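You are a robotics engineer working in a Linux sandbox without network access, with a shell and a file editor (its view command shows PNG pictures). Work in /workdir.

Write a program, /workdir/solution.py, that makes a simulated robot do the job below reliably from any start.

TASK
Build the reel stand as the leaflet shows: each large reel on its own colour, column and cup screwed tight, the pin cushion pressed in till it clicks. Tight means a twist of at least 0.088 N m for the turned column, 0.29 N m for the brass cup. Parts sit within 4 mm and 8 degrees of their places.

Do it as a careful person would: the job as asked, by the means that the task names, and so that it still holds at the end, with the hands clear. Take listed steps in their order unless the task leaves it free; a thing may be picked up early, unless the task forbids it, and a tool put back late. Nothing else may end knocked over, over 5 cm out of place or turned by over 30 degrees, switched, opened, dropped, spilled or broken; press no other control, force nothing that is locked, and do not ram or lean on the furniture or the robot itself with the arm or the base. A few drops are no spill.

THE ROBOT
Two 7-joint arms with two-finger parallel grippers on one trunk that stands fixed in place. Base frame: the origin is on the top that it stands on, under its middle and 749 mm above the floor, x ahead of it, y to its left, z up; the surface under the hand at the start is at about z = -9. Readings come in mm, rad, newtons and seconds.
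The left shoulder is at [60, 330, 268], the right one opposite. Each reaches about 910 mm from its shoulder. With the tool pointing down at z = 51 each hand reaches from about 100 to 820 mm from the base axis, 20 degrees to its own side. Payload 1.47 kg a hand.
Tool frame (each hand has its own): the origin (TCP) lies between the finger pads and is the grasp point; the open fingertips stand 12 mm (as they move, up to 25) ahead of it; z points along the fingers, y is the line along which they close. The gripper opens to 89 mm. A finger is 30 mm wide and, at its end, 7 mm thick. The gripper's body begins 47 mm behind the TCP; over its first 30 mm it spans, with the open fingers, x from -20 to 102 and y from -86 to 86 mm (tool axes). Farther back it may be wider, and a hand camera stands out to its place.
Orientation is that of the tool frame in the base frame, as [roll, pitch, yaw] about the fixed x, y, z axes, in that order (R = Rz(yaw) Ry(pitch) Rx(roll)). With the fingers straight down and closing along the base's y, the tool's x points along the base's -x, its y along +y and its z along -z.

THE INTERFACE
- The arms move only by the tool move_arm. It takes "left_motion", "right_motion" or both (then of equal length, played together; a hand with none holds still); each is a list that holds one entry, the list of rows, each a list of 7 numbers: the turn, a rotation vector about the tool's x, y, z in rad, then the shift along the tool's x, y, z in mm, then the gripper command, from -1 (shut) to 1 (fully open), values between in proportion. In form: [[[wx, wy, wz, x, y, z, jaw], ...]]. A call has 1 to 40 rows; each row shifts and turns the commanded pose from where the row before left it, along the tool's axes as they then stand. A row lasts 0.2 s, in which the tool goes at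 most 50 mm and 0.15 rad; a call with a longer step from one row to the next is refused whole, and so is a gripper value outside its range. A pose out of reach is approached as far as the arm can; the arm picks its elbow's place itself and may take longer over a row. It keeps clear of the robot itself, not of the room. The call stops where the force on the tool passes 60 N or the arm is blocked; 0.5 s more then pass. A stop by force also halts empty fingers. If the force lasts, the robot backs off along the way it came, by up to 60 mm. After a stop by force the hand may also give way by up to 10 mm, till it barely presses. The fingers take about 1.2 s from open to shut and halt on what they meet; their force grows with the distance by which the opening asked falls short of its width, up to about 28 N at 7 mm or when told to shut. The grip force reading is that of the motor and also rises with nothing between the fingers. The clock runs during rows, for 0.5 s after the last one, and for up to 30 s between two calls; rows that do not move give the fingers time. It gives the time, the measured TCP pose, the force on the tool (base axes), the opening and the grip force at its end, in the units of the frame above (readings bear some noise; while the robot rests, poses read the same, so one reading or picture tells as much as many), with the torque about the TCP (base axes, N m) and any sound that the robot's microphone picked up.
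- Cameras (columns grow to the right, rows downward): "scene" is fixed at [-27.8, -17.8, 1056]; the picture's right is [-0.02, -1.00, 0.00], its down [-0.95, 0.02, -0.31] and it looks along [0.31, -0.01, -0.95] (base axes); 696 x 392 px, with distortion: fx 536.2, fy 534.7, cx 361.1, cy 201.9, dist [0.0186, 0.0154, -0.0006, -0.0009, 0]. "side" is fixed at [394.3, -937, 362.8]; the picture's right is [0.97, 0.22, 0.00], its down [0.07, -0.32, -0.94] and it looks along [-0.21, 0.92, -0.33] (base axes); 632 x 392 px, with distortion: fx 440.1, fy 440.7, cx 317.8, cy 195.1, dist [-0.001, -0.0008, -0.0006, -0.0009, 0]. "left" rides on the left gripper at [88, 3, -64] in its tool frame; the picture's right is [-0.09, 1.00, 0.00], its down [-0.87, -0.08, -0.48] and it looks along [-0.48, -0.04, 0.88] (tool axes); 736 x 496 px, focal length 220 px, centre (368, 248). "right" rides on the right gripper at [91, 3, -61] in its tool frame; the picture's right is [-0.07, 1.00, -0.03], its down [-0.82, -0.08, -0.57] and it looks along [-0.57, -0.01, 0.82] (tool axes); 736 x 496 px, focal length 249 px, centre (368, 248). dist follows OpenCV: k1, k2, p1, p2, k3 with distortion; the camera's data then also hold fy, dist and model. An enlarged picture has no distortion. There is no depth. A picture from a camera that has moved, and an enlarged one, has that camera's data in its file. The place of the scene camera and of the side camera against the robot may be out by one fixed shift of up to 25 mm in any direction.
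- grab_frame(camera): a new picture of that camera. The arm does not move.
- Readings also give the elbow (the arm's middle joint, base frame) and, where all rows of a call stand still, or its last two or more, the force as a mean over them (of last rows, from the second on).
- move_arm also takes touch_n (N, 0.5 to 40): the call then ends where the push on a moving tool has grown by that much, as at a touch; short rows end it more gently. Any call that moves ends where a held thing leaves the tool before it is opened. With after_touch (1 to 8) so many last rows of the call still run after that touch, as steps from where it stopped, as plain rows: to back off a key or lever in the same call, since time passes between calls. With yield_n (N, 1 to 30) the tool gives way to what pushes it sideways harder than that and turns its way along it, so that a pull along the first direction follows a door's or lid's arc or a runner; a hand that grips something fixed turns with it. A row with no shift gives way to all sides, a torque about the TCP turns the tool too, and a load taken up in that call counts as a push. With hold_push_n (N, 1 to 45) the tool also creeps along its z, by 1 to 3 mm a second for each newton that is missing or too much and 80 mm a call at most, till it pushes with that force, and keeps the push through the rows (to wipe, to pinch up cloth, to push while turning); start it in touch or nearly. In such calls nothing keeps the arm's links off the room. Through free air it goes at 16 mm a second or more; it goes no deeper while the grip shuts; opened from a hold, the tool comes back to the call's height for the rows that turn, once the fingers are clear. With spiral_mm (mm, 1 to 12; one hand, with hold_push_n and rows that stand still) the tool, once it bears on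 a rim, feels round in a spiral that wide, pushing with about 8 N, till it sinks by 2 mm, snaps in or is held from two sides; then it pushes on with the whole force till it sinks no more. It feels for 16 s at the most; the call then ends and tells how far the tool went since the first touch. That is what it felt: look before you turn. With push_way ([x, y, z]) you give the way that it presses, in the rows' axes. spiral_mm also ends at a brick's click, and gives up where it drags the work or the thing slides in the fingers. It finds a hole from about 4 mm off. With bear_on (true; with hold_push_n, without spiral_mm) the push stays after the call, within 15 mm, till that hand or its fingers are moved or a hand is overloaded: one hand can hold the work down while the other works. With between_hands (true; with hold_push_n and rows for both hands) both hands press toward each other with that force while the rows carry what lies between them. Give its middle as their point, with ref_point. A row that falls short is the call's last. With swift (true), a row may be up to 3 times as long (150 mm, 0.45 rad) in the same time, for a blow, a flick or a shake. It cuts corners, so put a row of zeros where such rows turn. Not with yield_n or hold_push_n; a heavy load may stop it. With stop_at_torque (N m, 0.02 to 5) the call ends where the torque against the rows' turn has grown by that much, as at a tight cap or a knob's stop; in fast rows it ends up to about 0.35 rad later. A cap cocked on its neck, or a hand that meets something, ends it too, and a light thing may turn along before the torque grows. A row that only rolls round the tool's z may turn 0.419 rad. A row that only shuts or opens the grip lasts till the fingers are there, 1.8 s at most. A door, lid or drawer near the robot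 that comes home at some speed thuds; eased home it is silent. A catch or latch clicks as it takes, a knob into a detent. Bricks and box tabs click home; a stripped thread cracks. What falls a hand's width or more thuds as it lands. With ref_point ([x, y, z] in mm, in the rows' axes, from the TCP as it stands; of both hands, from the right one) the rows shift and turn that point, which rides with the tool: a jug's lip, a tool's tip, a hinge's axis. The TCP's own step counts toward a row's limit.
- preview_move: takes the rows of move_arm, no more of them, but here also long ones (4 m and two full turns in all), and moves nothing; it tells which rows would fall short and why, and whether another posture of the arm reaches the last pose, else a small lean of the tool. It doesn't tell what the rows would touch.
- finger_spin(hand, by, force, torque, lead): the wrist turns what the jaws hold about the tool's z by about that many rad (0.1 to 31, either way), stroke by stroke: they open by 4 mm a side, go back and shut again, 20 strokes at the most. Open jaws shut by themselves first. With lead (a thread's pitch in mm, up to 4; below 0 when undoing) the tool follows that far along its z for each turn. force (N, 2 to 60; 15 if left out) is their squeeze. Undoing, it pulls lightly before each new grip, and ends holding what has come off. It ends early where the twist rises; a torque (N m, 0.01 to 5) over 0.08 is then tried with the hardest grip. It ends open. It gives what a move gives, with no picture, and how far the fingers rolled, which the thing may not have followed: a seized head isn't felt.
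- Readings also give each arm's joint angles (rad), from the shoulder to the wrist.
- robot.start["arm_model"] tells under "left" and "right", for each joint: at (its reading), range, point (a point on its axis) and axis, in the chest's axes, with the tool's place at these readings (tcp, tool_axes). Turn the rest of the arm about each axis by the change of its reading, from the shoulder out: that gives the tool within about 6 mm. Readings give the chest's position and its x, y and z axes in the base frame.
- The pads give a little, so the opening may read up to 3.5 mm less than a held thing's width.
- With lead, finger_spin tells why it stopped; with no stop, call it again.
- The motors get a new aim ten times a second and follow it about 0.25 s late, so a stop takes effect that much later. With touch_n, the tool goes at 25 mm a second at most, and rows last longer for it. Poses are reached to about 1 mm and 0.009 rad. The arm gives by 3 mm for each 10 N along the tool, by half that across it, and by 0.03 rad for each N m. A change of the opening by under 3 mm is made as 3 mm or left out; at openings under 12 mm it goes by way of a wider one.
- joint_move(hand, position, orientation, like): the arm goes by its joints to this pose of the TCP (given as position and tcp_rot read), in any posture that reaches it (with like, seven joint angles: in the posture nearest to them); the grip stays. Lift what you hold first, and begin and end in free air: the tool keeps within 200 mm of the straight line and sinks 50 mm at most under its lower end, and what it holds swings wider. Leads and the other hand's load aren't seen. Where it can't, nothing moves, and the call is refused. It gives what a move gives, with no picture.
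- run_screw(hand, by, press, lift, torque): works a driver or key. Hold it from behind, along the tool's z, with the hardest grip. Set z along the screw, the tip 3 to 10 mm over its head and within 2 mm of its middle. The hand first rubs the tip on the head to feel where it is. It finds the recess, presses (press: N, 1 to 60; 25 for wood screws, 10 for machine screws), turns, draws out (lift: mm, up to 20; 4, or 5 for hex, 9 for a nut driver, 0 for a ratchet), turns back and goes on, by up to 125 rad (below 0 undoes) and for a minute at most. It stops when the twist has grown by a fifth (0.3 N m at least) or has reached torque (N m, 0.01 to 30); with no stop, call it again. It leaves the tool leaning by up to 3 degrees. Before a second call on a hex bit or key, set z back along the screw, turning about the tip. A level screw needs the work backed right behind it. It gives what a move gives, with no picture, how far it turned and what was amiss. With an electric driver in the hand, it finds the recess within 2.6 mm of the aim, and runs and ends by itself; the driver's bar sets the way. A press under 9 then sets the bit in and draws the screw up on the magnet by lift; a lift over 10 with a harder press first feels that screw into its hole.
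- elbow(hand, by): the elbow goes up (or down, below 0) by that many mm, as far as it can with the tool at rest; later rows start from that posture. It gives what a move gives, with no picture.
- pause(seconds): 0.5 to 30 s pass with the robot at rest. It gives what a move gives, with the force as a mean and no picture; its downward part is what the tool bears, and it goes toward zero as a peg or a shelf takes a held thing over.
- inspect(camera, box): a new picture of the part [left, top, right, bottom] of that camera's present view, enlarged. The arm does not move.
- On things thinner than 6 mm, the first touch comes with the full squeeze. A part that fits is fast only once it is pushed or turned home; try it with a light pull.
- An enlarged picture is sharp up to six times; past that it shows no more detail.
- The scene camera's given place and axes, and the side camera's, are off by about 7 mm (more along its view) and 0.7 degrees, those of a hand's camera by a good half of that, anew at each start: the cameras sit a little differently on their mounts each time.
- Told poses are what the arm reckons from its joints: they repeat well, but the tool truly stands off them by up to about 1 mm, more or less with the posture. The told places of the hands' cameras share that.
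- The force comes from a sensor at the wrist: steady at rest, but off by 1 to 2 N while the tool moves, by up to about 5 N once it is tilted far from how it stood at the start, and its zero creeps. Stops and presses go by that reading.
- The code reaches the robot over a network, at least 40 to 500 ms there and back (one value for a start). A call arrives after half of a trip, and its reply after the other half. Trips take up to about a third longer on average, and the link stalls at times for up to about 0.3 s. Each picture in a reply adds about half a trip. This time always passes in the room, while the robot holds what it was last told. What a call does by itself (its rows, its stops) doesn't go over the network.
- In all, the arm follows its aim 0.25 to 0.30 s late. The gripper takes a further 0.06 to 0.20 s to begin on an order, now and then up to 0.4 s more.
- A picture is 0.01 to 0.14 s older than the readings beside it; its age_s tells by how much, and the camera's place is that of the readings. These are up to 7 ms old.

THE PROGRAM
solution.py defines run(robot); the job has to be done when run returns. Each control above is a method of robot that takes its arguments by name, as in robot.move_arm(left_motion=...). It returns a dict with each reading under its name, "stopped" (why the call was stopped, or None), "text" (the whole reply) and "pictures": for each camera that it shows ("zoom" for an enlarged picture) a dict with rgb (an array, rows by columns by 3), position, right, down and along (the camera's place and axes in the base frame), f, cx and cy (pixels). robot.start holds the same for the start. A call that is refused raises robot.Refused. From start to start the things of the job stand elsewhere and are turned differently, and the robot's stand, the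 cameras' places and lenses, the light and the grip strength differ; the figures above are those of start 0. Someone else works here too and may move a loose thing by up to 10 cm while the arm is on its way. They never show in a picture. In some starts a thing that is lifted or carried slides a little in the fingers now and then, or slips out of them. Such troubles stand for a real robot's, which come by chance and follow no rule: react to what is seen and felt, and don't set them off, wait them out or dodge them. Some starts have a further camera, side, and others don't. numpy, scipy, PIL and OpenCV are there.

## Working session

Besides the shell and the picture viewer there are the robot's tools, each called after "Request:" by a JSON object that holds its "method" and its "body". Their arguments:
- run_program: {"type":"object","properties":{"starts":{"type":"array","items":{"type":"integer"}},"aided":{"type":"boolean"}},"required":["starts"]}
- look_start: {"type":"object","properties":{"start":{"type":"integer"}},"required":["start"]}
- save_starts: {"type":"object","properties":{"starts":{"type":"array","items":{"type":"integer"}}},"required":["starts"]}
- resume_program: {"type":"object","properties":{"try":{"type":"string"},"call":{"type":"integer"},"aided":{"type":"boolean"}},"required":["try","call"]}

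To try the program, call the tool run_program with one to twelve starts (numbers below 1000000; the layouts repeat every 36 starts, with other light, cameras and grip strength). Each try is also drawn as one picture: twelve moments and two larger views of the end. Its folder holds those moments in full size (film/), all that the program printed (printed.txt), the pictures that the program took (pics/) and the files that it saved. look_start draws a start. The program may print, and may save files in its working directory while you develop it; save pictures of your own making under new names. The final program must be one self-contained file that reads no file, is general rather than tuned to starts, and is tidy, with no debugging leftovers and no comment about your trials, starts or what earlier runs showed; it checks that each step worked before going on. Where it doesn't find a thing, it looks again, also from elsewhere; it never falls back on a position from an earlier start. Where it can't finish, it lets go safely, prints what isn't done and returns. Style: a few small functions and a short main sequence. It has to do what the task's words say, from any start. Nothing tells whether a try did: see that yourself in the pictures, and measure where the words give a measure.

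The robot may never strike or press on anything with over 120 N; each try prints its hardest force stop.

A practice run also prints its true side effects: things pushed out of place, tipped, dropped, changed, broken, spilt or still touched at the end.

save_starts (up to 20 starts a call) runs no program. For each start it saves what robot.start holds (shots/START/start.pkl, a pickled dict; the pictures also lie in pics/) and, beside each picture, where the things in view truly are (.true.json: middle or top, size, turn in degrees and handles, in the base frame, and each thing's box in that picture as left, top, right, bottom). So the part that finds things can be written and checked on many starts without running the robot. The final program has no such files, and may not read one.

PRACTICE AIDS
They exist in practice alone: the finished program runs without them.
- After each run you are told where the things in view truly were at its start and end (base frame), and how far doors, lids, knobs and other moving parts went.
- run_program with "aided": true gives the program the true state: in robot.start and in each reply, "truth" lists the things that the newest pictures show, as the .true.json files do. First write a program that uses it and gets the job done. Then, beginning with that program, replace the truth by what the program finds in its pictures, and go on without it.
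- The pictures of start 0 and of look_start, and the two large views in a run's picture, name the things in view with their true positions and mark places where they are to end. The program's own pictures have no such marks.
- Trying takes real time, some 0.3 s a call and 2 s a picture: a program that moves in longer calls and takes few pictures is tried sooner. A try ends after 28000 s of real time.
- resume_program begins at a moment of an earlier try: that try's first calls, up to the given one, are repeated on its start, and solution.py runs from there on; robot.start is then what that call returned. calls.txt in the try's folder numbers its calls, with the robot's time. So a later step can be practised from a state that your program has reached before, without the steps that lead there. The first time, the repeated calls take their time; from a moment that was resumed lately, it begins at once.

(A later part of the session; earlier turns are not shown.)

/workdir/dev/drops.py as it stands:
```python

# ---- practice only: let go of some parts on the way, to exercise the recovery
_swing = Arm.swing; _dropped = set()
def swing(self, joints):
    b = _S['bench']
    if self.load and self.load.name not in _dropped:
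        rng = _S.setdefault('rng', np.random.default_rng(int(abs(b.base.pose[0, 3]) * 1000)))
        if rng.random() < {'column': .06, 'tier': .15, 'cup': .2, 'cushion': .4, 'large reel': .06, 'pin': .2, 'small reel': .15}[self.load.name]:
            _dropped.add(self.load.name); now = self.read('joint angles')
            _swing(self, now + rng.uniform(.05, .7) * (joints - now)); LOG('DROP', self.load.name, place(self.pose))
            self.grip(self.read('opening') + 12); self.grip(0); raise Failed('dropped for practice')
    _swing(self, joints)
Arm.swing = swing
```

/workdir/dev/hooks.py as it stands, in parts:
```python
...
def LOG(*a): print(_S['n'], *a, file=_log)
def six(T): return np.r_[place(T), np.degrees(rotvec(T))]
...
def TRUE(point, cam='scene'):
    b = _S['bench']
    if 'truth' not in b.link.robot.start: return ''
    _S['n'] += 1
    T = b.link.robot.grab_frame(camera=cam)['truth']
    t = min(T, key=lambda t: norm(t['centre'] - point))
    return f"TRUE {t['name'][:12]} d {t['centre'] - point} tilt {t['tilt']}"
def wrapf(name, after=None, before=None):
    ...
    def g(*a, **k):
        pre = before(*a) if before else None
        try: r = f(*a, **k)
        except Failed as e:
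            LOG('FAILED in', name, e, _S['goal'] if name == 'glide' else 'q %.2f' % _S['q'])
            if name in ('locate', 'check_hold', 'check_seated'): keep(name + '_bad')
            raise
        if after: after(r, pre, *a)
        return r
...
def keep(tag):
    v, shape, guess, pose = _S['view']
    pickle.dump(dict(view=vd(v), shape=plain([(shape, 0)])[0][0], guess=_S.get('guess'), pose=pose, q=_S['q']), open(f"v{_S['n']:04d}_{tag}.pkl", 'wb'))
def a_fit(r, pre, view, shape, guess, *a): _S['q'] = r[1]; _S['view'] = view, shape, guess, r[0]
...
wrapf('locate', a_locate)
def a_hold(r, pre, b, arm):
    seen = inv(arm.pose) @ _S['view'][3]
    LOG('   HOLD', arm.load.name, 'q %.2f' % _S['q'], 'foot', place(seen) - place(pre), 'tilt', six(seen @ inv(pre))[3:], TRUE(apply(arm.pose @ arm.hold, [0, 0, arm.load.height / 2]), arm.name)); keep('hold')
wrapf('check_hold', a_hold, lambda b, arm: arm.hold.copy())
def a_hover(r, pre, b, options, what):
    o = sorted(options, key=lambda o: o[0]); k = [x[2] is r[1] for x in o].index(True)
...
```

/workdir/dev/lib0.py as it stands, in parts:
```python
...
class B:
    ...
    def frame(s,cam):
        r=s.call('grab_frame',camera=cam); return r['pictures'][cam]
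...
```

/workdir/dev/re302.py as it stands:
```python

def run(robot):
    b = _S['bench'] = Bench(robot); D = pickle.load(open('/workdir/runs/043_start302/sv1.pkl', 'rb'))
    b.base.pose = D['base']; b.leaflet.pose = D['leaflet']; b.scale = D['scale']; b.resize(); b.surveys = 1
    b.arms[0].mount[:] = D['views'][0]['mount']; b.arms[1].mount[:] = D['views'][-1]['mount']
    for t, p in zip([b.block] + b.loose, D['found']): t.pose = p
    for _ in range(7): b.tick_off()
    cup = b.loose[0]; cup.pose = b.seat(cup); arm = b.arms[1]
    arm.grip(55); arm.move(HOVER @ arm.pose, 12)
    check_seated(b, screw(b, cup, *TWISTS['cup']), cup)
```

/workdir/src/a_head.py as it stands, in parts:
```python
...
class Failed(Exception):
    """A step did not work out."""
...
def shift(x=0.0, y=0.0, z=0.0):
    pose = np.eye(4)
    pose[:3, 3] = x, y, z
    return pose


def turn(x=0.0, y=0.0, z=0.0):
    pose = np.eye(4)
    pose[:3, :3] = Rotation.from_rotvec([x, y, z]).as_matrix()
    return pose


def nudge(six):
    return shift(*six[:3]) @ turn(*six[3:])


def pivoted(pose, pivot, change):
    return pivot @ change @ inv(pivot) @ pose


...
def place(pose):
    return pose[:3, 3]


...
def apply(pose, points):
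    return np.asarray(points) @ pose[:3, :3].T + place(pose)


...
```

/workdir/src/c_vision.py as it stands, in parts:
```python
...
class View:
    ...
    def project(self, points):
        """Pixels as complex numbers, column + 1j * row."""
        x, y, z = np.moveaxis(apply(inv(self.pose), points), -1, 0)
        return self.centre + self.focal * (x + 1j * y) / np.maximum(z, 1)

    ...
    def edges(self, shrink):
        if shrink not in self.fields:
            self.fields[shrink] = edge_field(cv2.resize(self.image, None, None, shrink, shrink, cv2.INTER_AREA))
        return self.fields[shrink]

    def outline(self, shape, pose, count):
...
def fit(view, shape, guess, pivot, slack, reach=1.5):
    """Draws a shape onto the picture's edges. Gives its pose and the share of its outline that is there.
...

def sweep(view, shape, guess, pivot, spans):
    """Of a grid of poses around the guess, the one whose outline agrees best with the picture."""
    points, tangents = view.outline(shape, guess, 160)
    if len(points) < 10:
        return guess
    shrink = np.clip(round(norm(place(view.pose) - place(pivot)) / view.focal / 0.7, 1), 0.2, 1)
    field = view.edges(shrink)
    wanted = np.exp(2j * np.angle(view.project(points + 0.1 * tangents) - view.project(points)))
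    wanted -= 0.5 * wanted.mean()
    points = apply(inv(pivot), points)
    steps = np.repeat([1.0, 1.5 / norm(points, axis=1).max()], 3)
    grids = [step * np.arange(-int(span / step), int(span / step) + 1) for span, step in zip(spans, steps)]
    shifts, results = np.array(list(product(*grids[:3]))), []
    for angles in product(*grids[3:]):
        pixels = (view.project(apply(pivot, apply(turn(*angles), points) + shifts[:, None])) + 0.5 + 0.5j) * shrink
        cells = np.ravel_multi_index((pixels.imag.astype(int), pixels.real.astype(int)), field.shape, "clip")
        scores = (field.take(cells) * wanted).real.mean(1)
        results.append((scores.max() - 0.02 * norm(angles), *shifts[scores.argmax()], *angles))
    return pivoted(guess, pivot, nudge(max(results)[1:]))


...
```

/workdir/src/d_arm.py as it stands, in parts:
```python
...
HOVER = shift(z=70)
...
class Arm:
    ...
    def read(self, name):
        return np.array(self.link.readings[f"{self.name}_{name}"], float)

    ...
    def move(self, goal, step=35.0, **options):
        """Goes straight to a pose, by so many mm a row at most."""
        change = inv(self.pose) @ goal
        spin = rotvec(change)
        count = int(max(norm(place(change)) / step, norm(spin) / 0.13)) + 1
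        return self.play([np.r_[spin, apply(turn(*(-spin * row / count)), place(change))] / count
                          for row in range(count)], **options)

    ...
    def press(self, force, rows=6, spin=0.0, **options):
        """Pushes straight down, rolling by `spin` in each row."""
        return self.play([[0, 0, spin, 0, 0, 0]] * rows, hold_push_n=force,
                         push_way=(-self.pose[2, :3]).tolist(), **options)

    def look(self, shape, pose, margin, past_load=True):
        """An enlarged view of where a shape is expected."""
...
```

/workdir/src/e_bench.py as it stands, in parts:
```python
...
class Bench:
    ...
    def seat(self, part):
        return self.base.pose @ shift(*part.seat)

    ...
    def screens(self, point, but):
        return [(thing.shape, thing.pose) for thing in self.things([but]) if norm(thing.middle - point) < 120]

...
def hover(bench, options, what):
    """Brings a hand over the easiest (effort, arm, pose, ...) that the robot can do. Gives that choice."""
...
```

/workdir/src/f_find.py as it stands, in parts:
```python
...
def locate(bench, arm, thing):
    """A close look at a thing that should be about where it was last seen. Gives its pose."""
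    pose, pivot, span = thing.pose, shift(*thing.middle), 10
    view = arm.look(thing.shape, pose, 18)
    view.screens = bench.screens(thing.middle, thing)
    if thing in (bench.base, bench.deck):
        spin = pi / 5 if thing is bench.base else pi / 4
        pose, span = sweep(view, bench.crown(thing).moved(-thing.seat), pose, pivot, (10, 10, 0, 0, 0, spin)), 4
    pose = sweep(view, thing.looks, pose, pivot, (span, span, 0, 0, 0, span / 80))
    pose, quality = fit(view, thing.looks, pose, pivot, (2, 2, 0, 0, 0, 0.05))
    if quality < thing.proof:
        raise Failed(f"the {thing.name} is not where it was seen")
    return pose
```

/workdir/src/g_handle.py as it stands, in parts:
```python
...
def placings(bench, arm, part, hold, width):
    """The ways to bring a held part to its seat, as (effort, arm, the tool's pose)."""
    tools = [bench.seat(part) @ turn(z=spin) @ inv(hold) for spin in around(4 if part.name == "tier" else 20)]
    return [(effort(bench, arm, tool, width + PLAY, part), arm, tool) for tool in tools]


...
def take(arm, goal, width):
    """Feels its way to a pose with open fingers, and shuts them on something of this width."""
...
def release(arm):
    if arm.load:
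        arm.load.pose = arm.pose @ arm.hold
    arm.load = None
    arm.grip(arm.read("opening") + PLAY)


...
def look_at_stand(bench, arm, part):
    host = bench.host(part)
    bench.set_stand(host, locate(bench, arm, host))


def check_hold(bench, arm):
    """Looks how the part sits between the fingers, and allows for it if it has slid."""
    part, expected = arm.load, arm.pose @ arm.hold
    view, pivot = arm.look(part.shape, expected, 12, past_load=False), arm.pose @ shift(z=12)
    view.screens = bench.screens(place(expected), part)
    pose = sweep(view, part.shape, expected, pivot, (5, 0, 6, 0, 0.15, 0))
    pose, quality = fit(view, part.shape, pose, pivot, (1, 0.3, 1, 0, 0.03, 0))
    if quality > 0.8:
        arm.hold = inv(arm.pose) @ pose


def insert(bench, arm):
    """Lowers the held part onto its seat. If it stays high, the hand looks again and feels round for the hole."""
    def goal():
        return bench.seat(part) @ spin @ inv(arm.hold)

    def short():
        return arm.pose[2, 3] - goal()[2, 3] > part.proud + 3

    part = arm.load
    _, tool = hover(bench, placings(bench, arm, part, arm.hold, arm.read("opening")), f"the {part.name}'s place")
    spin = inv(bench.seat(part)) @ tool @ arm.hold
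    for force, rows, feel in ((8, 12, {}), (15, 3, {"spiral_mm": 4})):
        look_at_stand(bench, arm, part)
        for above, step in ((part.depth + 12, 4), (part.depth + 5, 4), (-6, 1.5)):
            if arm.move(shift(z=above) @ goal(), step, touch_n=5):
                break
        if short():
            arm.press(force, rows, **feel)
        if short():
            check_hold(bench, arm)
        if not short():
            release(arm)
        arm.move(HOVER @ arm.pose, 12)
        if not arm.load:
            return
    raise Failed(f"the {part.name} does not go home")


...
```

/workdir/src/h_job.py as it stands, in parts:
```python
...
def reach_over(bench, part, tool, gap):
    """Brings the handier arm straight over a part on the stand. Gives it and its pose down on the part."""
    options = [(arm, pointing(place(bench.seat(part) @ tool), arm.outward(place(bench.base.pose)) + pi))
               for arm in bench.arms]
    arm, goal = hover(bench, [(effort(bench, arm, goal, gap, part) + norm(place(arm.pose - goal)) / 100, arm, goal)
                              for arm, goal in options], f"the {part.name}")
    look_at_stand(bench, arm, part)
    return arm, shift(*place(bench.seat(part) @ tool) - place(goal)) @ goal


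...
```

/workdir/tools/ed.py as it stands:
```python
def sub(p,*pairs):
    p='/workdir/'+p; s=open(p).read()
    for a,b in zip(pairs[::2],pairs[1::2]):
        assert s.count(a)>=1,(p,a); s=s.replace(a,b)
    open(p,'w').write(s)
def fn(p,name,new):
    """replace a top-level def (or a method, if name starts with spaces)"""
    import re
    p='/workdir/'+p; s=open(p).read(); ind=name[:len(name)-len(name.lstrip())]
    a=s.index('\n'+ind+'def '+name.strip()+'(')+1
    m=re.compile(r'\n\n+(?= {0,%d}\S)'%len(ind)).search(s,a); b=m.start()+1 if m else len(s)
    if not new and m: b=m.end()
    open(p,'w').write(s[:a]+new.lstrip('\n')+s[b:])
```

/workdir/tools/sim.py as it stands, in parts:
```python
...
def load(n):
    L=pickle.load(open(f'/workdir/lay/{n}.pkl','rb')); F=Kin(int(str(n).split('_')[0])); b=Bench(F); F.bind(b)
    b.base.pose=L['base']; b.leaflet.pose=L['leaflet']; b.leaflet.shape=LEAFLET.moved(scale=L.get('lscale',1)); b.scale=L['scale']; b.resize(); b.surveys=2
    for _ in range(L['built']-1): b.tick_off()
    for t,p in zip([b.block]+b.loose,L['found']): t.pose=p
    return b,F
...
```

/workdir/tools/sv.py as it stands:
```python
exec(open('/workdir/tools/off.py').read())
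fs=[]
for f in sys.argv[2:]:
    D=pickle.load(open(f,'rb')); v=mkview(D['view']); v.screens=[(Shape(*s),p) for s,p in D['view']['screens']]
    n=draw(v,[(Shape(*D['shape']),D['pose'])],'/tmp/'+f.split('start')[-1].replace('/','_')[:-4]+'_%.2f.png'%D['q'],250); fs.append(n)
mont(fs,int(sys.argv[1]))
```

Request:
{"method": "resume_program", "body": {"try": "046_start302", "call": 549, "aided": true}}

```text
start 302: the program crashed; ended at 952 s after 9 calls; force stops 0; side effects: none; picture: runs/049_start302/film.png
truly, at the start (base frame, mm): reel stand base middle [289.0, -27.0, 21.0], turned -101.0 degrees; large red reel middle [158.0, 91.0, 16.0], turned -169.0 degrees; large yellow reel middle [425.0, -140.0, 16.0], turned -100.0 degrees; large green reel middle [440.0, 294.0, 16.0], turned -111.0 degrees; large blue reel middle [385.0, -386.0, 16.0], turned -171.0 degrees; large pink reel middle [429.0, 56.0, 16.0], turned 121.0 degrees; upper tier middle [203.0, -220.0, 8.0], turned -28.0 degrees; brass pin middle [370.0, -195.0, 21.0], turned -11.0 degrees; small white reel middle [366.0, 368.0, 9.0], turned -87.0 degrees; brass pin middle [380.0, -230.0, 21.0], turned 10.0 degrees; small white reel middle [368.0, 204.0, 9.0], turned 133.0 degrees; brass pin middle [391.0, -265.0, 21.0], turned -130.0 degrees; small white reel middle [495.0, 216.0, 9.0], turned -65.0 degrees; brass pin middle [402.0, -300.0, 21.0], turned -27.0 degrees; small white reel middle [448.0, -385.0, 9.0], turned 90.0 degrees; turned column middle [217.0, 229.0, 9.0], turned -137.0 degrees
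truly, at the end (base frame, mm): reel stand base middle [294.0, -29.0, 21.0], turned -115.0 degrees; large red reel middle [238.0, -2.0, 34.0], turned 151.0 degrees; large yellow reel middle [252.0, -73.0, 34.0], turned -127.0 degrees; large green reel middle [324.0, -83.0, 34.0], turned -151.0 degrees; large blue reel middle [354.0, -17.0, 34.0], turned -141.0 degrees; large pink reel middle [302.0, 32.0, 34.0], turned 136.0 degrees; upper tier middle [295.0, -28.0, 100.0], turned -147.0 degrees; brass pin middle [370.0, -195.0, 21.0], turned -11.0 degrees; small white reel middle [366.0, 368.0, 9.0], turned -87.0 degrees; brass pin middle [380.0, -230.0, 21.0], turned 10.0 degrees; small white reel middle [368.0, 204.0, 9.0], turned 133.0 degrees; brass pin middle [391.0, -265.0, 21.0], turned -130.0 degrees; small white reel middle [495.0, 216.0, 9.0], turned -65.0 degrees; brass pin middle [402.0, -300.0, 21.0], turned -27.0 degrees; small white reel middle [448.0, -385.0, 9.0], turned 90.0 degrees; turned column middle [294.0, -29.0, 68.0], turned 134.0 degrees
Traceback (most recent call last):
  File "solution.py", line 1566, in run
    check_seated(b, screw(b, cup, *TWISTS['cup']), cup)
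                    ~~~~~^^^^^^^^^^^^^^^^^^^^^^^^
  File "solution.py", line 1502, in g
    try: r = f(*a, **k)
             ~^^^^^^^^^
  File "solution.py", line 1352, in screw
    square_tier(bench)
    ~~~~~~~~~~~^^^^^^^
  File "solution.py", line 1300, in square_tier
    seen = locate(bench, arm, tier)
  File "solution.py", line 1502, in g
    try: r = f(*a, **k)
             ~^^^^^^^^^
  File "solution.py", line 1045, in locate
    raise Failed(f"the {thing.name} is not where it was seen")
<run_path>.Failed: the tier is not where it was seen
```

```bash
cd /workdir; cat runs/049_start302/log.txt; python3 tools/sv.py 2 runs/049_start302/v0*.pkl
```

```text
7   hover the tier right [288.4 -27.4 175.5] tilt 0.00 rank 0 cost 2.6 of 2 ()
8    locate base r q 0.56 at [294.5 -28.6  -6.6] moved [ 6.1 -1.2] -13.7
9 FAILED in locate the tier is not where it was seen q 0.51
9 FAILED in screw the tier is not where it was seen q 0.51
```

View /tmp/m1.png

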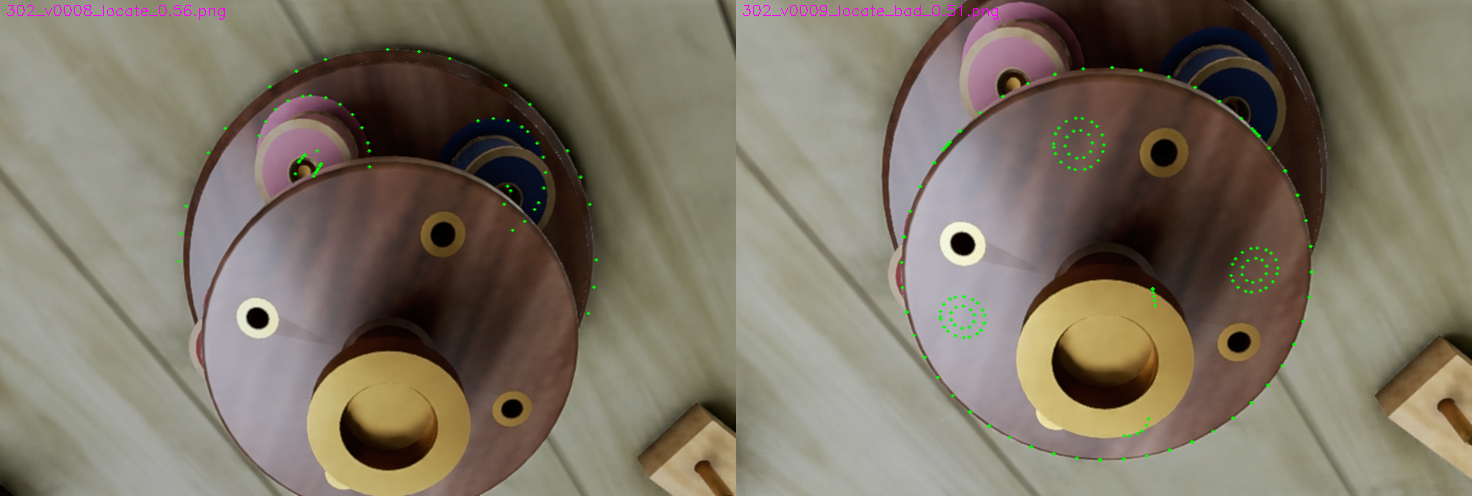

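```bash
cd /workdir; cat > /tmp/e5.py <<'EOF'
exec(open('/workdir/tools/ed.py').read())
fn('src/c_vision.py', 'sweep', '''def sweep(view, shape, guess, pivot, spans):
    """Of a grid of poses around the guess, the one whose outline agrees best with the picture."""
    points, tangents = view.outline(shape, guess, 160)
    if len(points) < 10:
        return guess
    shrink = np.clip(round(norm(place(view.pose) - place(pivot)) / view.focal / 0.7, 1), 0.2, 1)
    field, dashes = view.edges(shrink), apply(inv(pivot), [points, points + 0.1 * tangents])
    steps = np.repeat([1.0, 1.5 / norm(dashes, axis=2).max()], 3)
    grids = [step * np.arange(-int(span / step), int(span / step) + 1) for span, step in zip(spans, steps)]
    shifts, results = np.array(list(product(*grids[:3]))), []
    for angles in product(*grids[3:]):
        starts, ends = apply(pivot @ turn(*angles), dashes)
        wanted = np.exp(2j * np.angle(view.project(ends) - view.project(starts)))
        pixels = (view.project(starts + shifts[:, None] @ pivot[:3, :3].T) + 0.5 + 0.5j) * shrink
        cells = np.ravel_multi_index((pixels.imag.astype(int), pixels.real.astype(int)), field.shape, "clip")
        scores = (field.take(cells) * (wanted - 0.5 * wanted.mean())).real.mean(1)
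        results.append((scores.max() - 0.02 * norm(angles), *shifts[scores.argmax()], *angles))
    return pivoted(guess, pivot, nudge(max(results)[1:]))
''')
sub('src/f_find.py', """(10, 10, 0, 0, 0, spin)), 4
""", """(10, 10, 0, 0, 0, spin)), 4
        view.screens = [(shape, pose @ inv(thing.pose) @ at) for shape, at in view.screens]
""")
EOF
python3 /tmp/e5.py; tools/mk dev/hooks.py dev/re302.py
```

```text
1566 /workdir/solution.py
```

Request:
{"method": "resume_program", "body": {"try": "046_start302", "call": 549, "aided": true}}

```text
start 302: the program ran to its end; ended at 1027 s after 57 calls; force stops 0; side effects: none; picture: runs/050_start302/film.png
truly, at the start (base frame, mm): reel stand base middle [289.0, -27.0, 21.0], turned -101.0 degrees; large red reel middle [158.0, 91.0, 16.0], turned -169.0 degrees; large yellow reel middle [425.0, -140.0, 16.0], turned -100.0 degrees; large green reel middle [440.0, 294.0, 16.0], turned -111.0 degrees; large blue reel middle [385.0, -386.0, 16.0], turned -171.0 degrees; large pink reel middle [429.0, 56.0, 16.0], turned 121.0 degrees; upper tier middle [203.0, -220.0, 8.0], turned -28.0 degrees; brass pin middle [370.0, -195.0, 21.0], turned -11.0 degrees; small white reel middle [366.0, 368.0, 9.0], turned -87.0 degrees; brass pin middle [380.0, -230.0, 21.0], turned 10.0 degrees; small white reel middle [368.0, 204.0, 9.0], turned 133.0 degrees; brass pin middle [391.0, -265.0, 21.0], turned -130.0 degrees; small white reel middle [495.0, 216.0, 9.0], turned -65.0 degrees; brass pin middle [402.0, -300.0, 21.0], turned -27.0 degrees; small white reel middle [448.0, -385.0, 9.0], turned 90.0 degrees; turned column middle [217.0, 229.0, 9.0], turned -137.0 degrees
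truly, at the end (base frame, mm): reel stand base middle [295.0, -29.0, 21.0], turned -115.0 degrees; large red reel middle [238.0, -2.0, 34.0], turned 151.0 degrees; large yellow reel middle [252.0, -73.0, 34.0], turned -127.0 degrees; large green reel middle [324.0, -83.0, 34.0], turned -151.0 degrees; large blue reel middle [355.0, -17.0, 34.0], turned -141.0 degrees; large pink reel middle [303.0, 32.0, 34.0], turned 136.0 degrees; upper tier middle [295.0, -29.0, 100.0], turned -116.0 degrees; brass pin middle [370.0, -195.0, 21.0], turned -11.0 degrees; small white reel middle [366.0, 368.0, 9.0], turned -87.0 degrees; brass pin middle [380.0, -230.0, 21.0], turned 10.0 degrees; small white reel middle [368.0, 204.0, 9.0], turned 133.0 degrees; brass pin middle [391.0, -265.0, 21.0], turned -130.0 degrees; small white reel middle [495.0, 216.0, 9.0], turned -65.0 degrees; brass pin middle [402.0, -300.0, 21.0], turned -27.0 degrees; small white reel middle [448.0, -385.0, 9.0], turned 90.0 degrees; turned column middle [295.0, -29.0, 68.0], turned 134.0 degrees
```

```bash
cd /workdir; grep -vE "^[0-9]+ +r p.* o 4" runs/050_start302/log.txt | cut -c1-170; cat tools/sv.py | head -30
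```

```text
7   hover the tier right [288.4 -27.4 175.5] tilt 0.00 rank 0 cost 2.6 of 2 ()
8    locate base r q 0.75 at [294.4 -28.5  -6.6] moved [ 6.  -1.2] -13.7
9    locate tier r q 0.92 at [295.1 -28.3  85.5] moved [0.7 0.2] -32.1
12   hover the tier right [341.2 -37.8 125.4] tilt 0.00 rank 0 cost 1.3 of 6 ()
14       r p [341.9, -37.4, 125.2] j7 -0.66 F [0.7, -0.3, 1.0] Tz -0.01 o 0.0 g 22.9   touch
15       r p [339.2, -10.5, 125.1] j7 -1.073 F [-0.3, -2.1, 3.8] Tz 0.01 o 0.0 g 23.0  
24   hover the tier left [294.4 -28.5 175.5] tilt 0.00 rank 0 cost 7.0 of 2 ()
25    locate base l q 0.79 at [293.7 -28.6  -6.6] moved [-0.7 -0. ] 0.0
26    locate tier l q 0.91 at [294.2 -28.6  85.5] moved [ 0.6 -0. ] -1.2
29   hover the cup left [293.7 -28.6 158. ] tilt 0.00 rank 0 cost 6.8 of 2 ()
30    locate tier l q 0.93 at [294.4 -28.5  85.5] moved [0.7 0.1] -1.2
36    took 44.8 of 45.0 off [ 0.2 -0.2 -0.3]
37       l p [294.2, -28.4, 158.3] j7 2.3 F [-4.9, 4.6, 12.4] Tz 0.01 o 44.8 g 27.6  
38       l p [294.2, -28.4, 158.3] j7 2.26 F [-3.5, 3.2, 7.7] Tz 0.02 o 44.8 g 27.5  
39       l p [294.2, -28.4, 158.2] j7 2.012 F [-1.2, 1.5, 2.5] Tz 0.02 o 44.8 g 27.7  
40       l p [294.3, -28.4, 158.2] j7 1.768 F [-1.8, 0.7, 3.0] Tz 0.02 o 44.8 g 27.8  
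41       l p [294.3, -28.5, 158.1] j7 1.534 F [-2.3, 1.1, 3.2] Tz 0.11 o 44.8 g 27.6  
42       l p [294.4, -28.5, 158.1] j7 1.504 F [-4.7, 3.2, 8.9] Tz 0.17 o 44.8 g 27.9  
43       l p [294.4, -28.6, 158.1] j7 1.477 F [-4.5, 3.4, 9.1] Tz 0.22 o 44.8 g 27.4  
44       l p [294.4, -28.6, 158.1] j7 1.443 F [-4.1, 2.9, 8.6] Tz 0.26 o 44.8 g 27.3  
45       l p [294.5, -28.6, 158.0] j7 1.41 F [-3.8, 2.3, 8.1] Tz 0.3 o 44.8 g 27.4  
46       l p [294.6, -28.5, 157.8] j7 1.377 F [-3.3, 2.7, 8.0] Tz 0.26 o 44.8 g 27.3  
47       l p [294.6, -28.6, 157.4] j7 1.344 F [-4.0, 1.8, 8.1] Tz 0.19 o 44.5 g 25.7  
48       l p [295.0, -28.6, 157.1] j7 1.312 F [-3.3, 3.0, 8.3] Tz 0.1 o 44.0 g 25.5  
49       l p [295.0, -28.5, 157.0] j7 1.281 F [-1.8, 1.8, 7.5] Tz 0.13 o 44.0 g 24.4  
50       l p [295.0, -28.4, 157.0] j7 1.257 F [-1.8, 1.4, 7.4] Tz 0.34 o 44.0 g 24.7  
51       l p [295.0, -28.5, 157.0] j7 1.225 F [-2.7, 2.5, 10.2] Tz 0.39 o 43.5 g 24.8  
52       l p [294.9, -28.5, 157.0] j7 1.194 F [-1.3, 1.3, 7.2] Tz 0.44 o 43.5 g 24.6  
52    stroke twist 0.46
54   done screw
55    locate tier l q 0.85 at [294.5 -28.8  85.5] moved [ 0.2 -0.3] 0.0
57    seated cup q 0.88 [ 0.1 -0.2  0.7 12. ] TRUE upper tier d [  0.5  -0.2 -29.5] tilt 0
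exec(open('/workdir/tools/off.py').read())
fs=[]
for f in sys.argv[2:]:
    D=pickle.load(open(f,'rb')); v=mkview(D['view']); v.screens=[(Shape(*s),p) for s,p in D['view']['screens']]
    n=draw(v,[(Shape(*D['shape']),D['pose'])],'/tmp/'+f.split('start')[-1].replace('/','_')[:-4]+'_%.2f.png'%D['q'],250); fs.append(n)
mont(fs,int(sys.argv[1]))
```

```bash
cd /workdir; sed -i 's|norm(place(arm.pose - goal)) / 100|norm(place(arm.pose - goal)) / 50|' src/h_job.py; grep -H "HOLD" runs/0[34]*/log.txt | cut -c6-170; python3 tools/sv.py 2 runs/043_start309/v06*hold.pkl
```

```text
035_start199/log.txt:769    HOLD pin q 0.91 foot [ 0.5 -0.2 -1. ] tilt [ 0.  -3.7  0. ] TRUE brass pin d [-0.7  1.5  1.5] tilt 2
035_start200/log.txt:430    HOLD cup q 0.94 foot [-1.  -0.7  1.5] tilt [-0.   0.2  0. ] TRUE upper tier d [  1.5   0.  -34.7] tilt 0
035_start200/log.txt:626    HOLD pin q 0.90 foot [-3.8 -0.7  3.5] tilt [-0.   0.3 -0. ] TRUE brass pin d [0.9 4.1 3.1] tilt 0
035_start227/log.txt:669    HOLD pin q 0.83 foot [-8.9 -0.2  3.5] tilt [-0.  -5.9 -0. ] TRUE brass pin d [4.9 5.7 4. ] tilt 1
035_start227/log.txt:678    HOLD pin q 0.92 foot [-1.8  0.   1.5] tilt [-0.  -0.4  0. ] TRUE brass pin d [5.  7.3 7. ] tilt 4
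035_start247/log.txt:445    HOLD tier q 0.96 foot [-0.1 -0.1  0.7] tilt [-0. -0.  0.] TRUE upper tier d [ 0.1 -0.7  0.5] tilt 0
040_start213/log.txt:146    HOLD column q 0.90 foot [ 0.1  0.2 -1.2] tilt [ 0.  -1.1  0. ] TRUE turned colum d [ 0.4  0.6 -0.8] tilt 1
040_start248/log.txt:454    HOLD tier q 0.95 foot [ 0.  -0.3 -1. ] tilt [-0.   0.1  0. ] TRUE upper tier d [ 0.4  0.  -1.3] tilt 0
040_start248/log.txt:635    HOLD pin q 0.84 foot [-1.7  0.2  1.2] tilt [0.  0.1 0. ] TRUE brass pin d [0.  2.4 1.4] tilt 1
040_start248/log.txt:720    HOLD pin q 0.89 foot [ 2.5 -0.2 -1.4] tilt [-0.   1.7 -0. ] TRUE brass pin d [-1.2  0.  -1.6] tilt 0
040_start250/log.txt:481    HOLD large reel q 0.64 foot [ 1.4 -0.1  6.3] tilt [-0.  -7.3  0. ] TRUE large pink r d [  0.1   0.5 -14.2] tilt 0
040_start250/log.txt:490    HOLD large reel q 0.95 foot [0.  0.1 6. ] tilt [ 0.  -0.6  0. ] TRUE large pink r d [-0.8  1.1  0.4] tilt 0
040_start250/log.txt:517    HOLD tier q 0.94 foot [-1.6  0.1 -0.8] tilt [ 0.  -2.8  0. ] TRUE upper tier d [-0.1  0.1 -0.5] tilt 3
040_start252/log.txt:176    HOLD column q 0.67 foot [-3.9 -0.   4.5] tilt [ 0.  -0.1  0. ] TRUE turned colum d [-1.3  0.5  0.8] tilt 4
040_start253/log.txt:145    HOLD column q 0.94 foot [-1.8 -0.   1.2] tilt [ 0. -1.  0.] TRUE turned colum d [ 0.3 -0.4  0.1] tilt 1
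040_start255/log.txt:457    HOLD tier q 0.96 foot [0.1 0.3 6.4] tilt [-0. -1. -0.] TRUE upper tier d [ 0.5 -0.6 -0.2] tilt 1
040_start257/log.txt:141    HOLD column q 0.88 foot [-1.  -0.1  0.3] tilt [ 0.   0.3 -0. ] TRUE turned colum d [ 1.4 -0.6 -0.6] tilt 0
040_start257/log.txt:150    HOLD column q 0.84 foot [4.1 0.5 0.1] tilt [-0.   0.9  0. ] TRUE turned colum d [ 0.   0.9 -0.2] tilt 2
042_start249/log.txt:283    HOLD large reel q 0.55 foot [1.2 0.3 7.4] tilt [-0.  -4.1  0. ] TRUE large red re d [  0.4   0.3 -16.7] tilt 0
042_start249/log.txt:292    HOLD large reel q 0.65 foot [-1.5 -0.   7.8] tilt [ 0.  -6.6  0. ] TRUE large red re d [  0.5  -0.  -13.9] tilt 0
042_start249/log.txt:560    HOLD tier q 0.95 foot [-0.1  0.3 -0.5] tilt [ 0.  -1.3  0. ] TRUE upper tier d [ 0.2  0.4 -0.8] tilt 1
042_start258/log.txt:538    HOLD tier q 0.93 foot [ 1.2  0.2 -2.1] tilt [-0.  -0.2 -0. ] TRUE upper tier d [ 0.8  0.7 -0.7] tilt 0
042_start258/log.txt:571    HOLD cup q 0.96 foot [ 0.8  0.  -0.5] tilt [-0.  0. -0.] TRUE upper tier d [ -0.9   1.7 -40.8] tilt 0
042_start258/log.txt:902    HOLD small reel q 0.85 foot [-0.2  0.1  0.9] tilt [-0.   5.9  0. ] TRUE small white  d [0.5 1.5 1.2] tilt 0
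042_start258/log.txt:910    HOLD small reel q 0.95 foot [-0.  -0.2 -1.4] tilt [-0. -7. -0.] TRUE small white  d [-0.2 -0.5 -0.6] tilt 7
042_start259/log.txt:193    HOLD column q 0.91 foot [-2.6  0.2 -0.6] tilt [-0.  -2.9  0. ] TRUE turned colum d [-1.3  0.1 -0.3] tilt 2
042_start259/log.txt:812    HOLD tier q 0.92 foot [ 1.5  0.3 -2.6] tilt [0.  0.1 0. ] TRUE upper tier d [ 0.6 -0.4  0.5] tilt 0
042_start260/log.txt:434    HOLD tier q 0.96 foot [-0.9  0.  -0.7] tilt [-0.  -0.2 -0. ] TRUE upper tier d [-0.2 -0.4 -0.4] tilt 0
042_start261/log.txt:423    HOLD tier q 0.95 foot [-0.8 -0.5 -0.7] tilt [-0.  -1.9  0. ] TRUE upper tier d [-0.  -0.3 -0.8] tilt 1
042_start261/log.txt:762    HOLD pin q 0.96 foot [-0.2 -0.1  0.5] tilt [0.  0.9 0. ] TRUE brass pin d [-0.6 -0.3  0.2] tilt 0
042_start261/log.txt:769    HOLD pin q 0.95 foot [ 0.   0.1 -0.3] tilt [ 0.  -0.2  0. ] TRUE brass pin d [-0.  -1.   0.1] tilt 1
042_start261/log.txt:832    HOLD pin q 0.94 foot [-2.8  0.1  3.8] tilt [-0.   3.3  0. ] TRUE brass pin d [-0.7  3.4  3.5] tilt 1
042_start261/log.txt:839    HOLD pin q 0.92 foot [ 2.6 -0.2 -2.3] tilt [ 0.  -1.3  0. ] TRUE brass pin d [-1.1  1.2  1. ] tilt 3
042_start261/log.txt:904    HOLD pin q 0.70 foot [-6.5 -0.1 -0.6] tilt [-0.  -1.6 -0. ] TRUE brass pin d [-0.5  0.5 -0.4] tilt 2
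042_start261/log.txt:1232    HOLD pin q 0.94 foot [ 1.8 -0.   1. ] tilt [-0.   1.9  0. ] TRUE brass pin d [-1.   0.5  0.9] tilt 180
042_start264/log.txt:477    HOLD tier q 0.92 foot [-0.3 -0.3  0.6] tilt [-0.  -0.3  0. ] TRUE upper tier d [ 0.1 -0.5 -0.1] tilt 0
042_start265/log.txt:765    HOLD pin q 0.82 foot [-0.  -0.1  5.7] tilt [-0.   0.6  0. ] TRUE brass pin d [-1.7  7.1 -5.9] tilt 0
042_start265/log.txt:774    HOLD pin q 0.79 foot [-8.1 -0.3  4.8] tilt [ 0.  -6.9 -0. ] TRUE brass pin d [-1.6  7.6 -4.8] tilt 0
043_start298/log.txt:581    HOLD pin q 0.86 foot [1.6 0.1 0.5] tilt [-0.   1.8 -0. ] 
043_start302/log.txt:599    HOLD pin q 0.82 foot [-3.4 -0.9  1.7] tilt [-0.  -0.8 -0. ] 
043_start303/log.txt:354    HOLD large reel q 0.95 foot [ 0.2  0.3 -0.7] tilt [-0.  -0.1  0. ] 
043_start303/log.txt:488    HOLD tier q 0.96 foot [ 0.3  0.1 -1. ] tilt [ 0.   0.1 -0. ] 
043_start304/log.txt:401    HOLD large reel q 0.91 foot [ 0.4 -0.3 -0.2] tilt [-0.  -1.5 -0. ] 
043_start304/log.txt:480    HOLD tier q 0.92 foot [-0.1 -0.2 -0.3] tilt [-0.  -0.2  0. ] 
043_start304/log.txt:661    HOLD pin q 0.84 foot [ 6.1  0.5 -1.2] tilt [ 0.   6.6 -0. ] 
043_start304/log.txt:711    HOLD pin q 0.93 foot [ 1.4  0.2 -0. ] tilt [-0.   1.5 -0. ] 
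043_start309/log.txt:405    HOLD tier q 0.94 foot [-0.3  0.3 -0.3] tilt [ 0.  -0.8 -0. ] 
043_start309/log.txt:620    HOLD pin q 0.89 foot [ 8.7  0.6 -2.4] tilt [-0.  8. -0.] 
043_start309/log.txt:627    HOLD pin q 0.66 foot [-0.1  0.1 -2. ] tilt [ 0. -0.  0.] 
043_start310/log.txt:126    HOLD column q 0.92 foot [-3.  -0.1  3.9] tilt [-0.   2.2 -0. ] 
043_start310/log.txt:415    HOLD tier q 0.91 foot [ 0.6 -0.5 -1.1] tilt [-0.  -0.1 -0. ] 
```

View /tmp/m1.png

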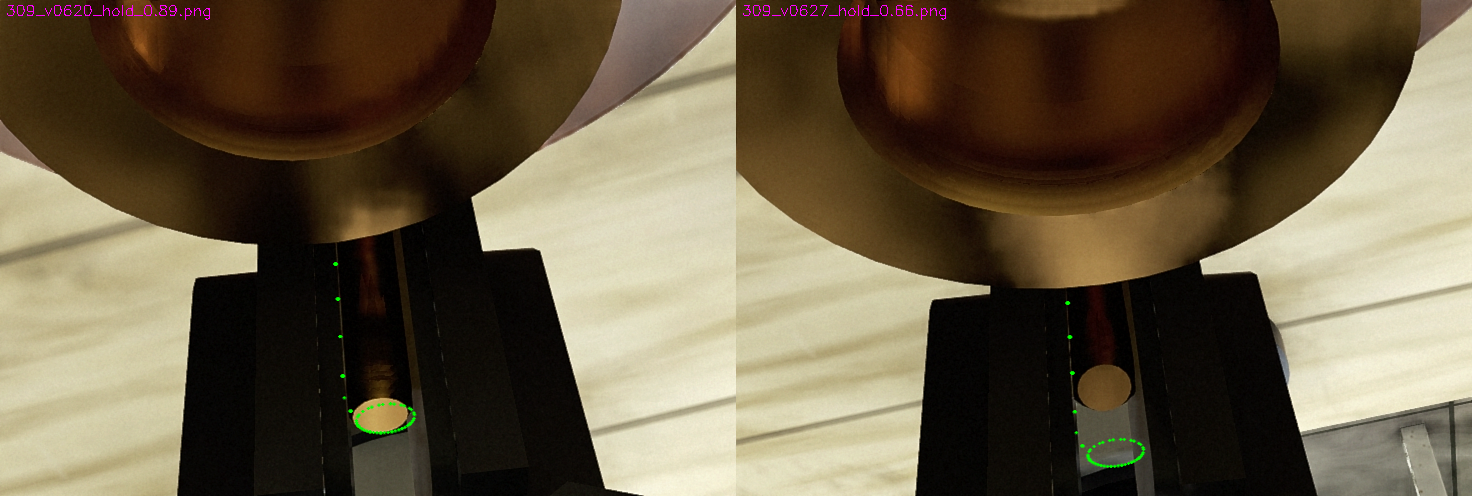

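```bash
cd /workdir; grep -H "HOLD pin" runs/0[12]*/log.txt | cut -c6-150 | tail -42; grep -h "hold pin TRUE" runs/0[34]*/log.txt | sed 's/.*d \[//; s/\].*tilt/ /; s/x .*//' | awk '{r=sqrt($1*$1+$2*$2); printf "%.1f/%d ", r,$4}'
```

```text
027_start184/log.txt:512    HOLD pin q 0.84 foot [ 1.4 -0.6  0. ] tilt [-0.   7.1 -0. ] TRUE brass pin d [-2.  -1.5  0.6] tilt 0
027_start198/log.txt:603    HOLD pin q 0.85 foot [ 2.7 -0.3  1.2] tilt [ 0.   6.1 -0. ] TRUE brass pin d [-0.  -0.8  1.3] tilt 0
027_start198/log.txt:659    HOLD pin q 0.91 foot [-2.2 -0.1  1.6] tilt [-0.   0.6  0. ] TRUE brass pin d [0.3 2.6 1.8] tilt 0
027_start209/log.txt:1070    HOLD pin q 0.92 foot [-6.2 -0.6  4.2] tilt [ 0.  -1.4  0. ] TRUE brass pin d [ 1.3 -5.   4.6] tilt 1
027_start213/log.txt:587    HOLD pin q 0.75 foot [-3.6 -0.  -0.2] tilt [ 0. -4.  0.] TRUE brass pin d [ 1.2  0.3 -0.2] tilt 1
028_start213/log.txt:1118    HOLD pin q 0.87 foot [ 1.8  0.2 -1.7] tilt [ 0.  -0.6 -0. ] TRUE brass pin d [-1.1  0.7 -1.9] tilt 0
0.7/0 0.7/0 0.4/0 0.5/0 0.6/0 0.7/0 1.4/0 0.4/1 1.0/2 1.2/0 0.4/0 0.6/0 3.8/0 0.2/0 0.1/0 1.2/0 7.8/0 1.1/0 1.2/0 1.2/0 0.6/0 0.6/1 0.9/0 0.7/0 1.2/1 0.9/0 0.5/0 1.7/0 3.0/0 0.4/0 1.4/0 1.2/1 0.5/0 0.6/0 0.4/0 0.6/0 0.9/1 0.9/0 0.6/0 0.4/1 0.5/0 0.1/0 0.7/0 0.7/0 0.4/0 0.3/0 1.1/180 0.9/0 0.2/0 0.8/0 0.3/0 10.7/1 1.0/0 0.7/0 0.5/0 0.6/1 0.6/0 0.1/0 0.5/0 0.6/0 0.2/0 0.1/0 0.2/1 0.2/0 0.6/0 1.0/0 0.7/0 4.6/0 0.8/0 0.7/2 2.0/0 1.1/180 1.6/180 1.3/1 0.6/0 0.9/0 1.1/0 1.0/0 0.4/0 0.4/0 7.4/0 8.0/0 1.1/0 
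```

```bash
cd /workdir; cat > /tmp/e6.py <<'EOF'
exec(open('/workdir/tools/ed.py').read())
fn('src/g_handle.py', 'check_hold', '''def seen_hold(bench, arm):
    """Looks how the part sits between the fingers, where it may have slid. Gives its pose in the tool frame."""
    part, expected = arm.load, arm.pose @ arm.hold
    view, pivot = arm.look(part.shape, expected, 15, past_load=False), arm.pose @ shift(z=12)
    view.screens = bench.screens(place(expected), part)
    pose = sweep(view, part.shape, expected, pivot, (5, 0, 7, 0, 0.3, 0))
    pose, quality = fit(view, part.shape, pose, pivot, (1, 0.3, 1, 0, 0.03, 0))
    return inv(arm.pose) @ pose if quality > 0.8 else arm.hold
''')
fn('src/g_handle.py', 'insert', '''def insert(bench, arm):
    """Lowers the held part onto its seat. If it stays high, the hand looks again and feels round for the hole."""
    def goal(hold):
        return bench.seat(part) @ spin @ inv(hold)

    def home(hold):
        return arm.pose[2, 3] - goal(hold)[2, 3] < part.proud + 3

    part = arm.load
    _, tool = hover(bench, placings(bench, arm, part, arm.hold, arm.read("opening")), f"the {part.name}'s place")
    spin = inv(bench.seat(part)) @ tool @ arm.hold
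    for force, rows, feel in ((8, 12, {}), (15, 3, {"spiral_mm": 4})):
        look_at_stand(bench, arm, part)
        for above, step in ((part.depth + 12, 4), (part.depth + 5, 4), (-6, 1.5)):
            if arm.move(shift(z=above) @ goal(arm.hold), step, touch_n=5):
                break
        if not home(arm.hold):
            arm.press(force, rows, **feel)
        if home(arm.hold) or home(seen_hold(bench, arm)):
            release(arm)
        arm.move(HOVER @ arm.pose, 12)
        if not arm.load:
            return
        arm.hold = seen_hold(bench, arm)
    raise Failed(f"the {part.name} does not go home")
''')
sub('dev/hooks.py', "'check_hold', 'check_seated'", "'check_seated'",
"""def a_hold(r, pre, b, arm):
    seen = inv(arm.pose) @ _S['view'][3]
    LOG('   HOLD', arm.load.name, 'q %.2f' % _S['q'], 'foot', place(seen) - place(pre), 'tilt', six(seen @ inv(pre))[3:], TRUE(apply(arm.pose @ arm.hold, [0, 0, arm.load.height / 2]), arm.name)); keep('hold')
wrapf('check_hold', a_hold, lambda b, arm: arm.hold.copy())""",
"""def a_hold(r, pre, b, arm):
    seen = inv(arm.pose) @ _S['view'][3]; high = (arm.pose @ pre)[2, 3] - b.seat(arm.load)[2, 3] > 55
    LOG('   HOLD' if high else '   LOW', arm.load.name, 'q %.2f' % _S['q'], 'foot', place(seen) - place(pre), 'tilt', six(seen @ inv(pre))[3:], TRUE(apply(arm.pose @ seen, [0, 0, arm.load.height / 2]), arm.name))
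    _S['more'] = dict(tool=arm.pose, true=_S.get('true'), name=arm.load.name); keep('hold' if high else 'low')
wrapf('seen_hold', a_hold, lambda b, arm: arm.hold.copy())""",
"    return f\"TRUE", "    _S['true'] = t\n    return f\"TRUE",
"pose=pose, q=_S['q'])", "pose=pose, q=_S['q'], more=_S.get('more'))")
EOF
python3 /tmp/e6.py; grep -n "/ 50" src/h_job.py; cat > dev/holds.py <<'EOF'

wrapf('look_at_stand', None, lambda b, arm, p: arm.load and p.name in ('pin', 'column', 'cushion') and seen_hold(b, arm))
EOF
tools/mk dev/hooks.py dev/drops.py dev/holds.py
```

```text
12:    arm, goal = hover(bench, [(effort(bench, arm, goal, gap, part) + norm(place(arm.pose - goal)) / 50, arm, goal)
1571 /workdir/solution.py
```

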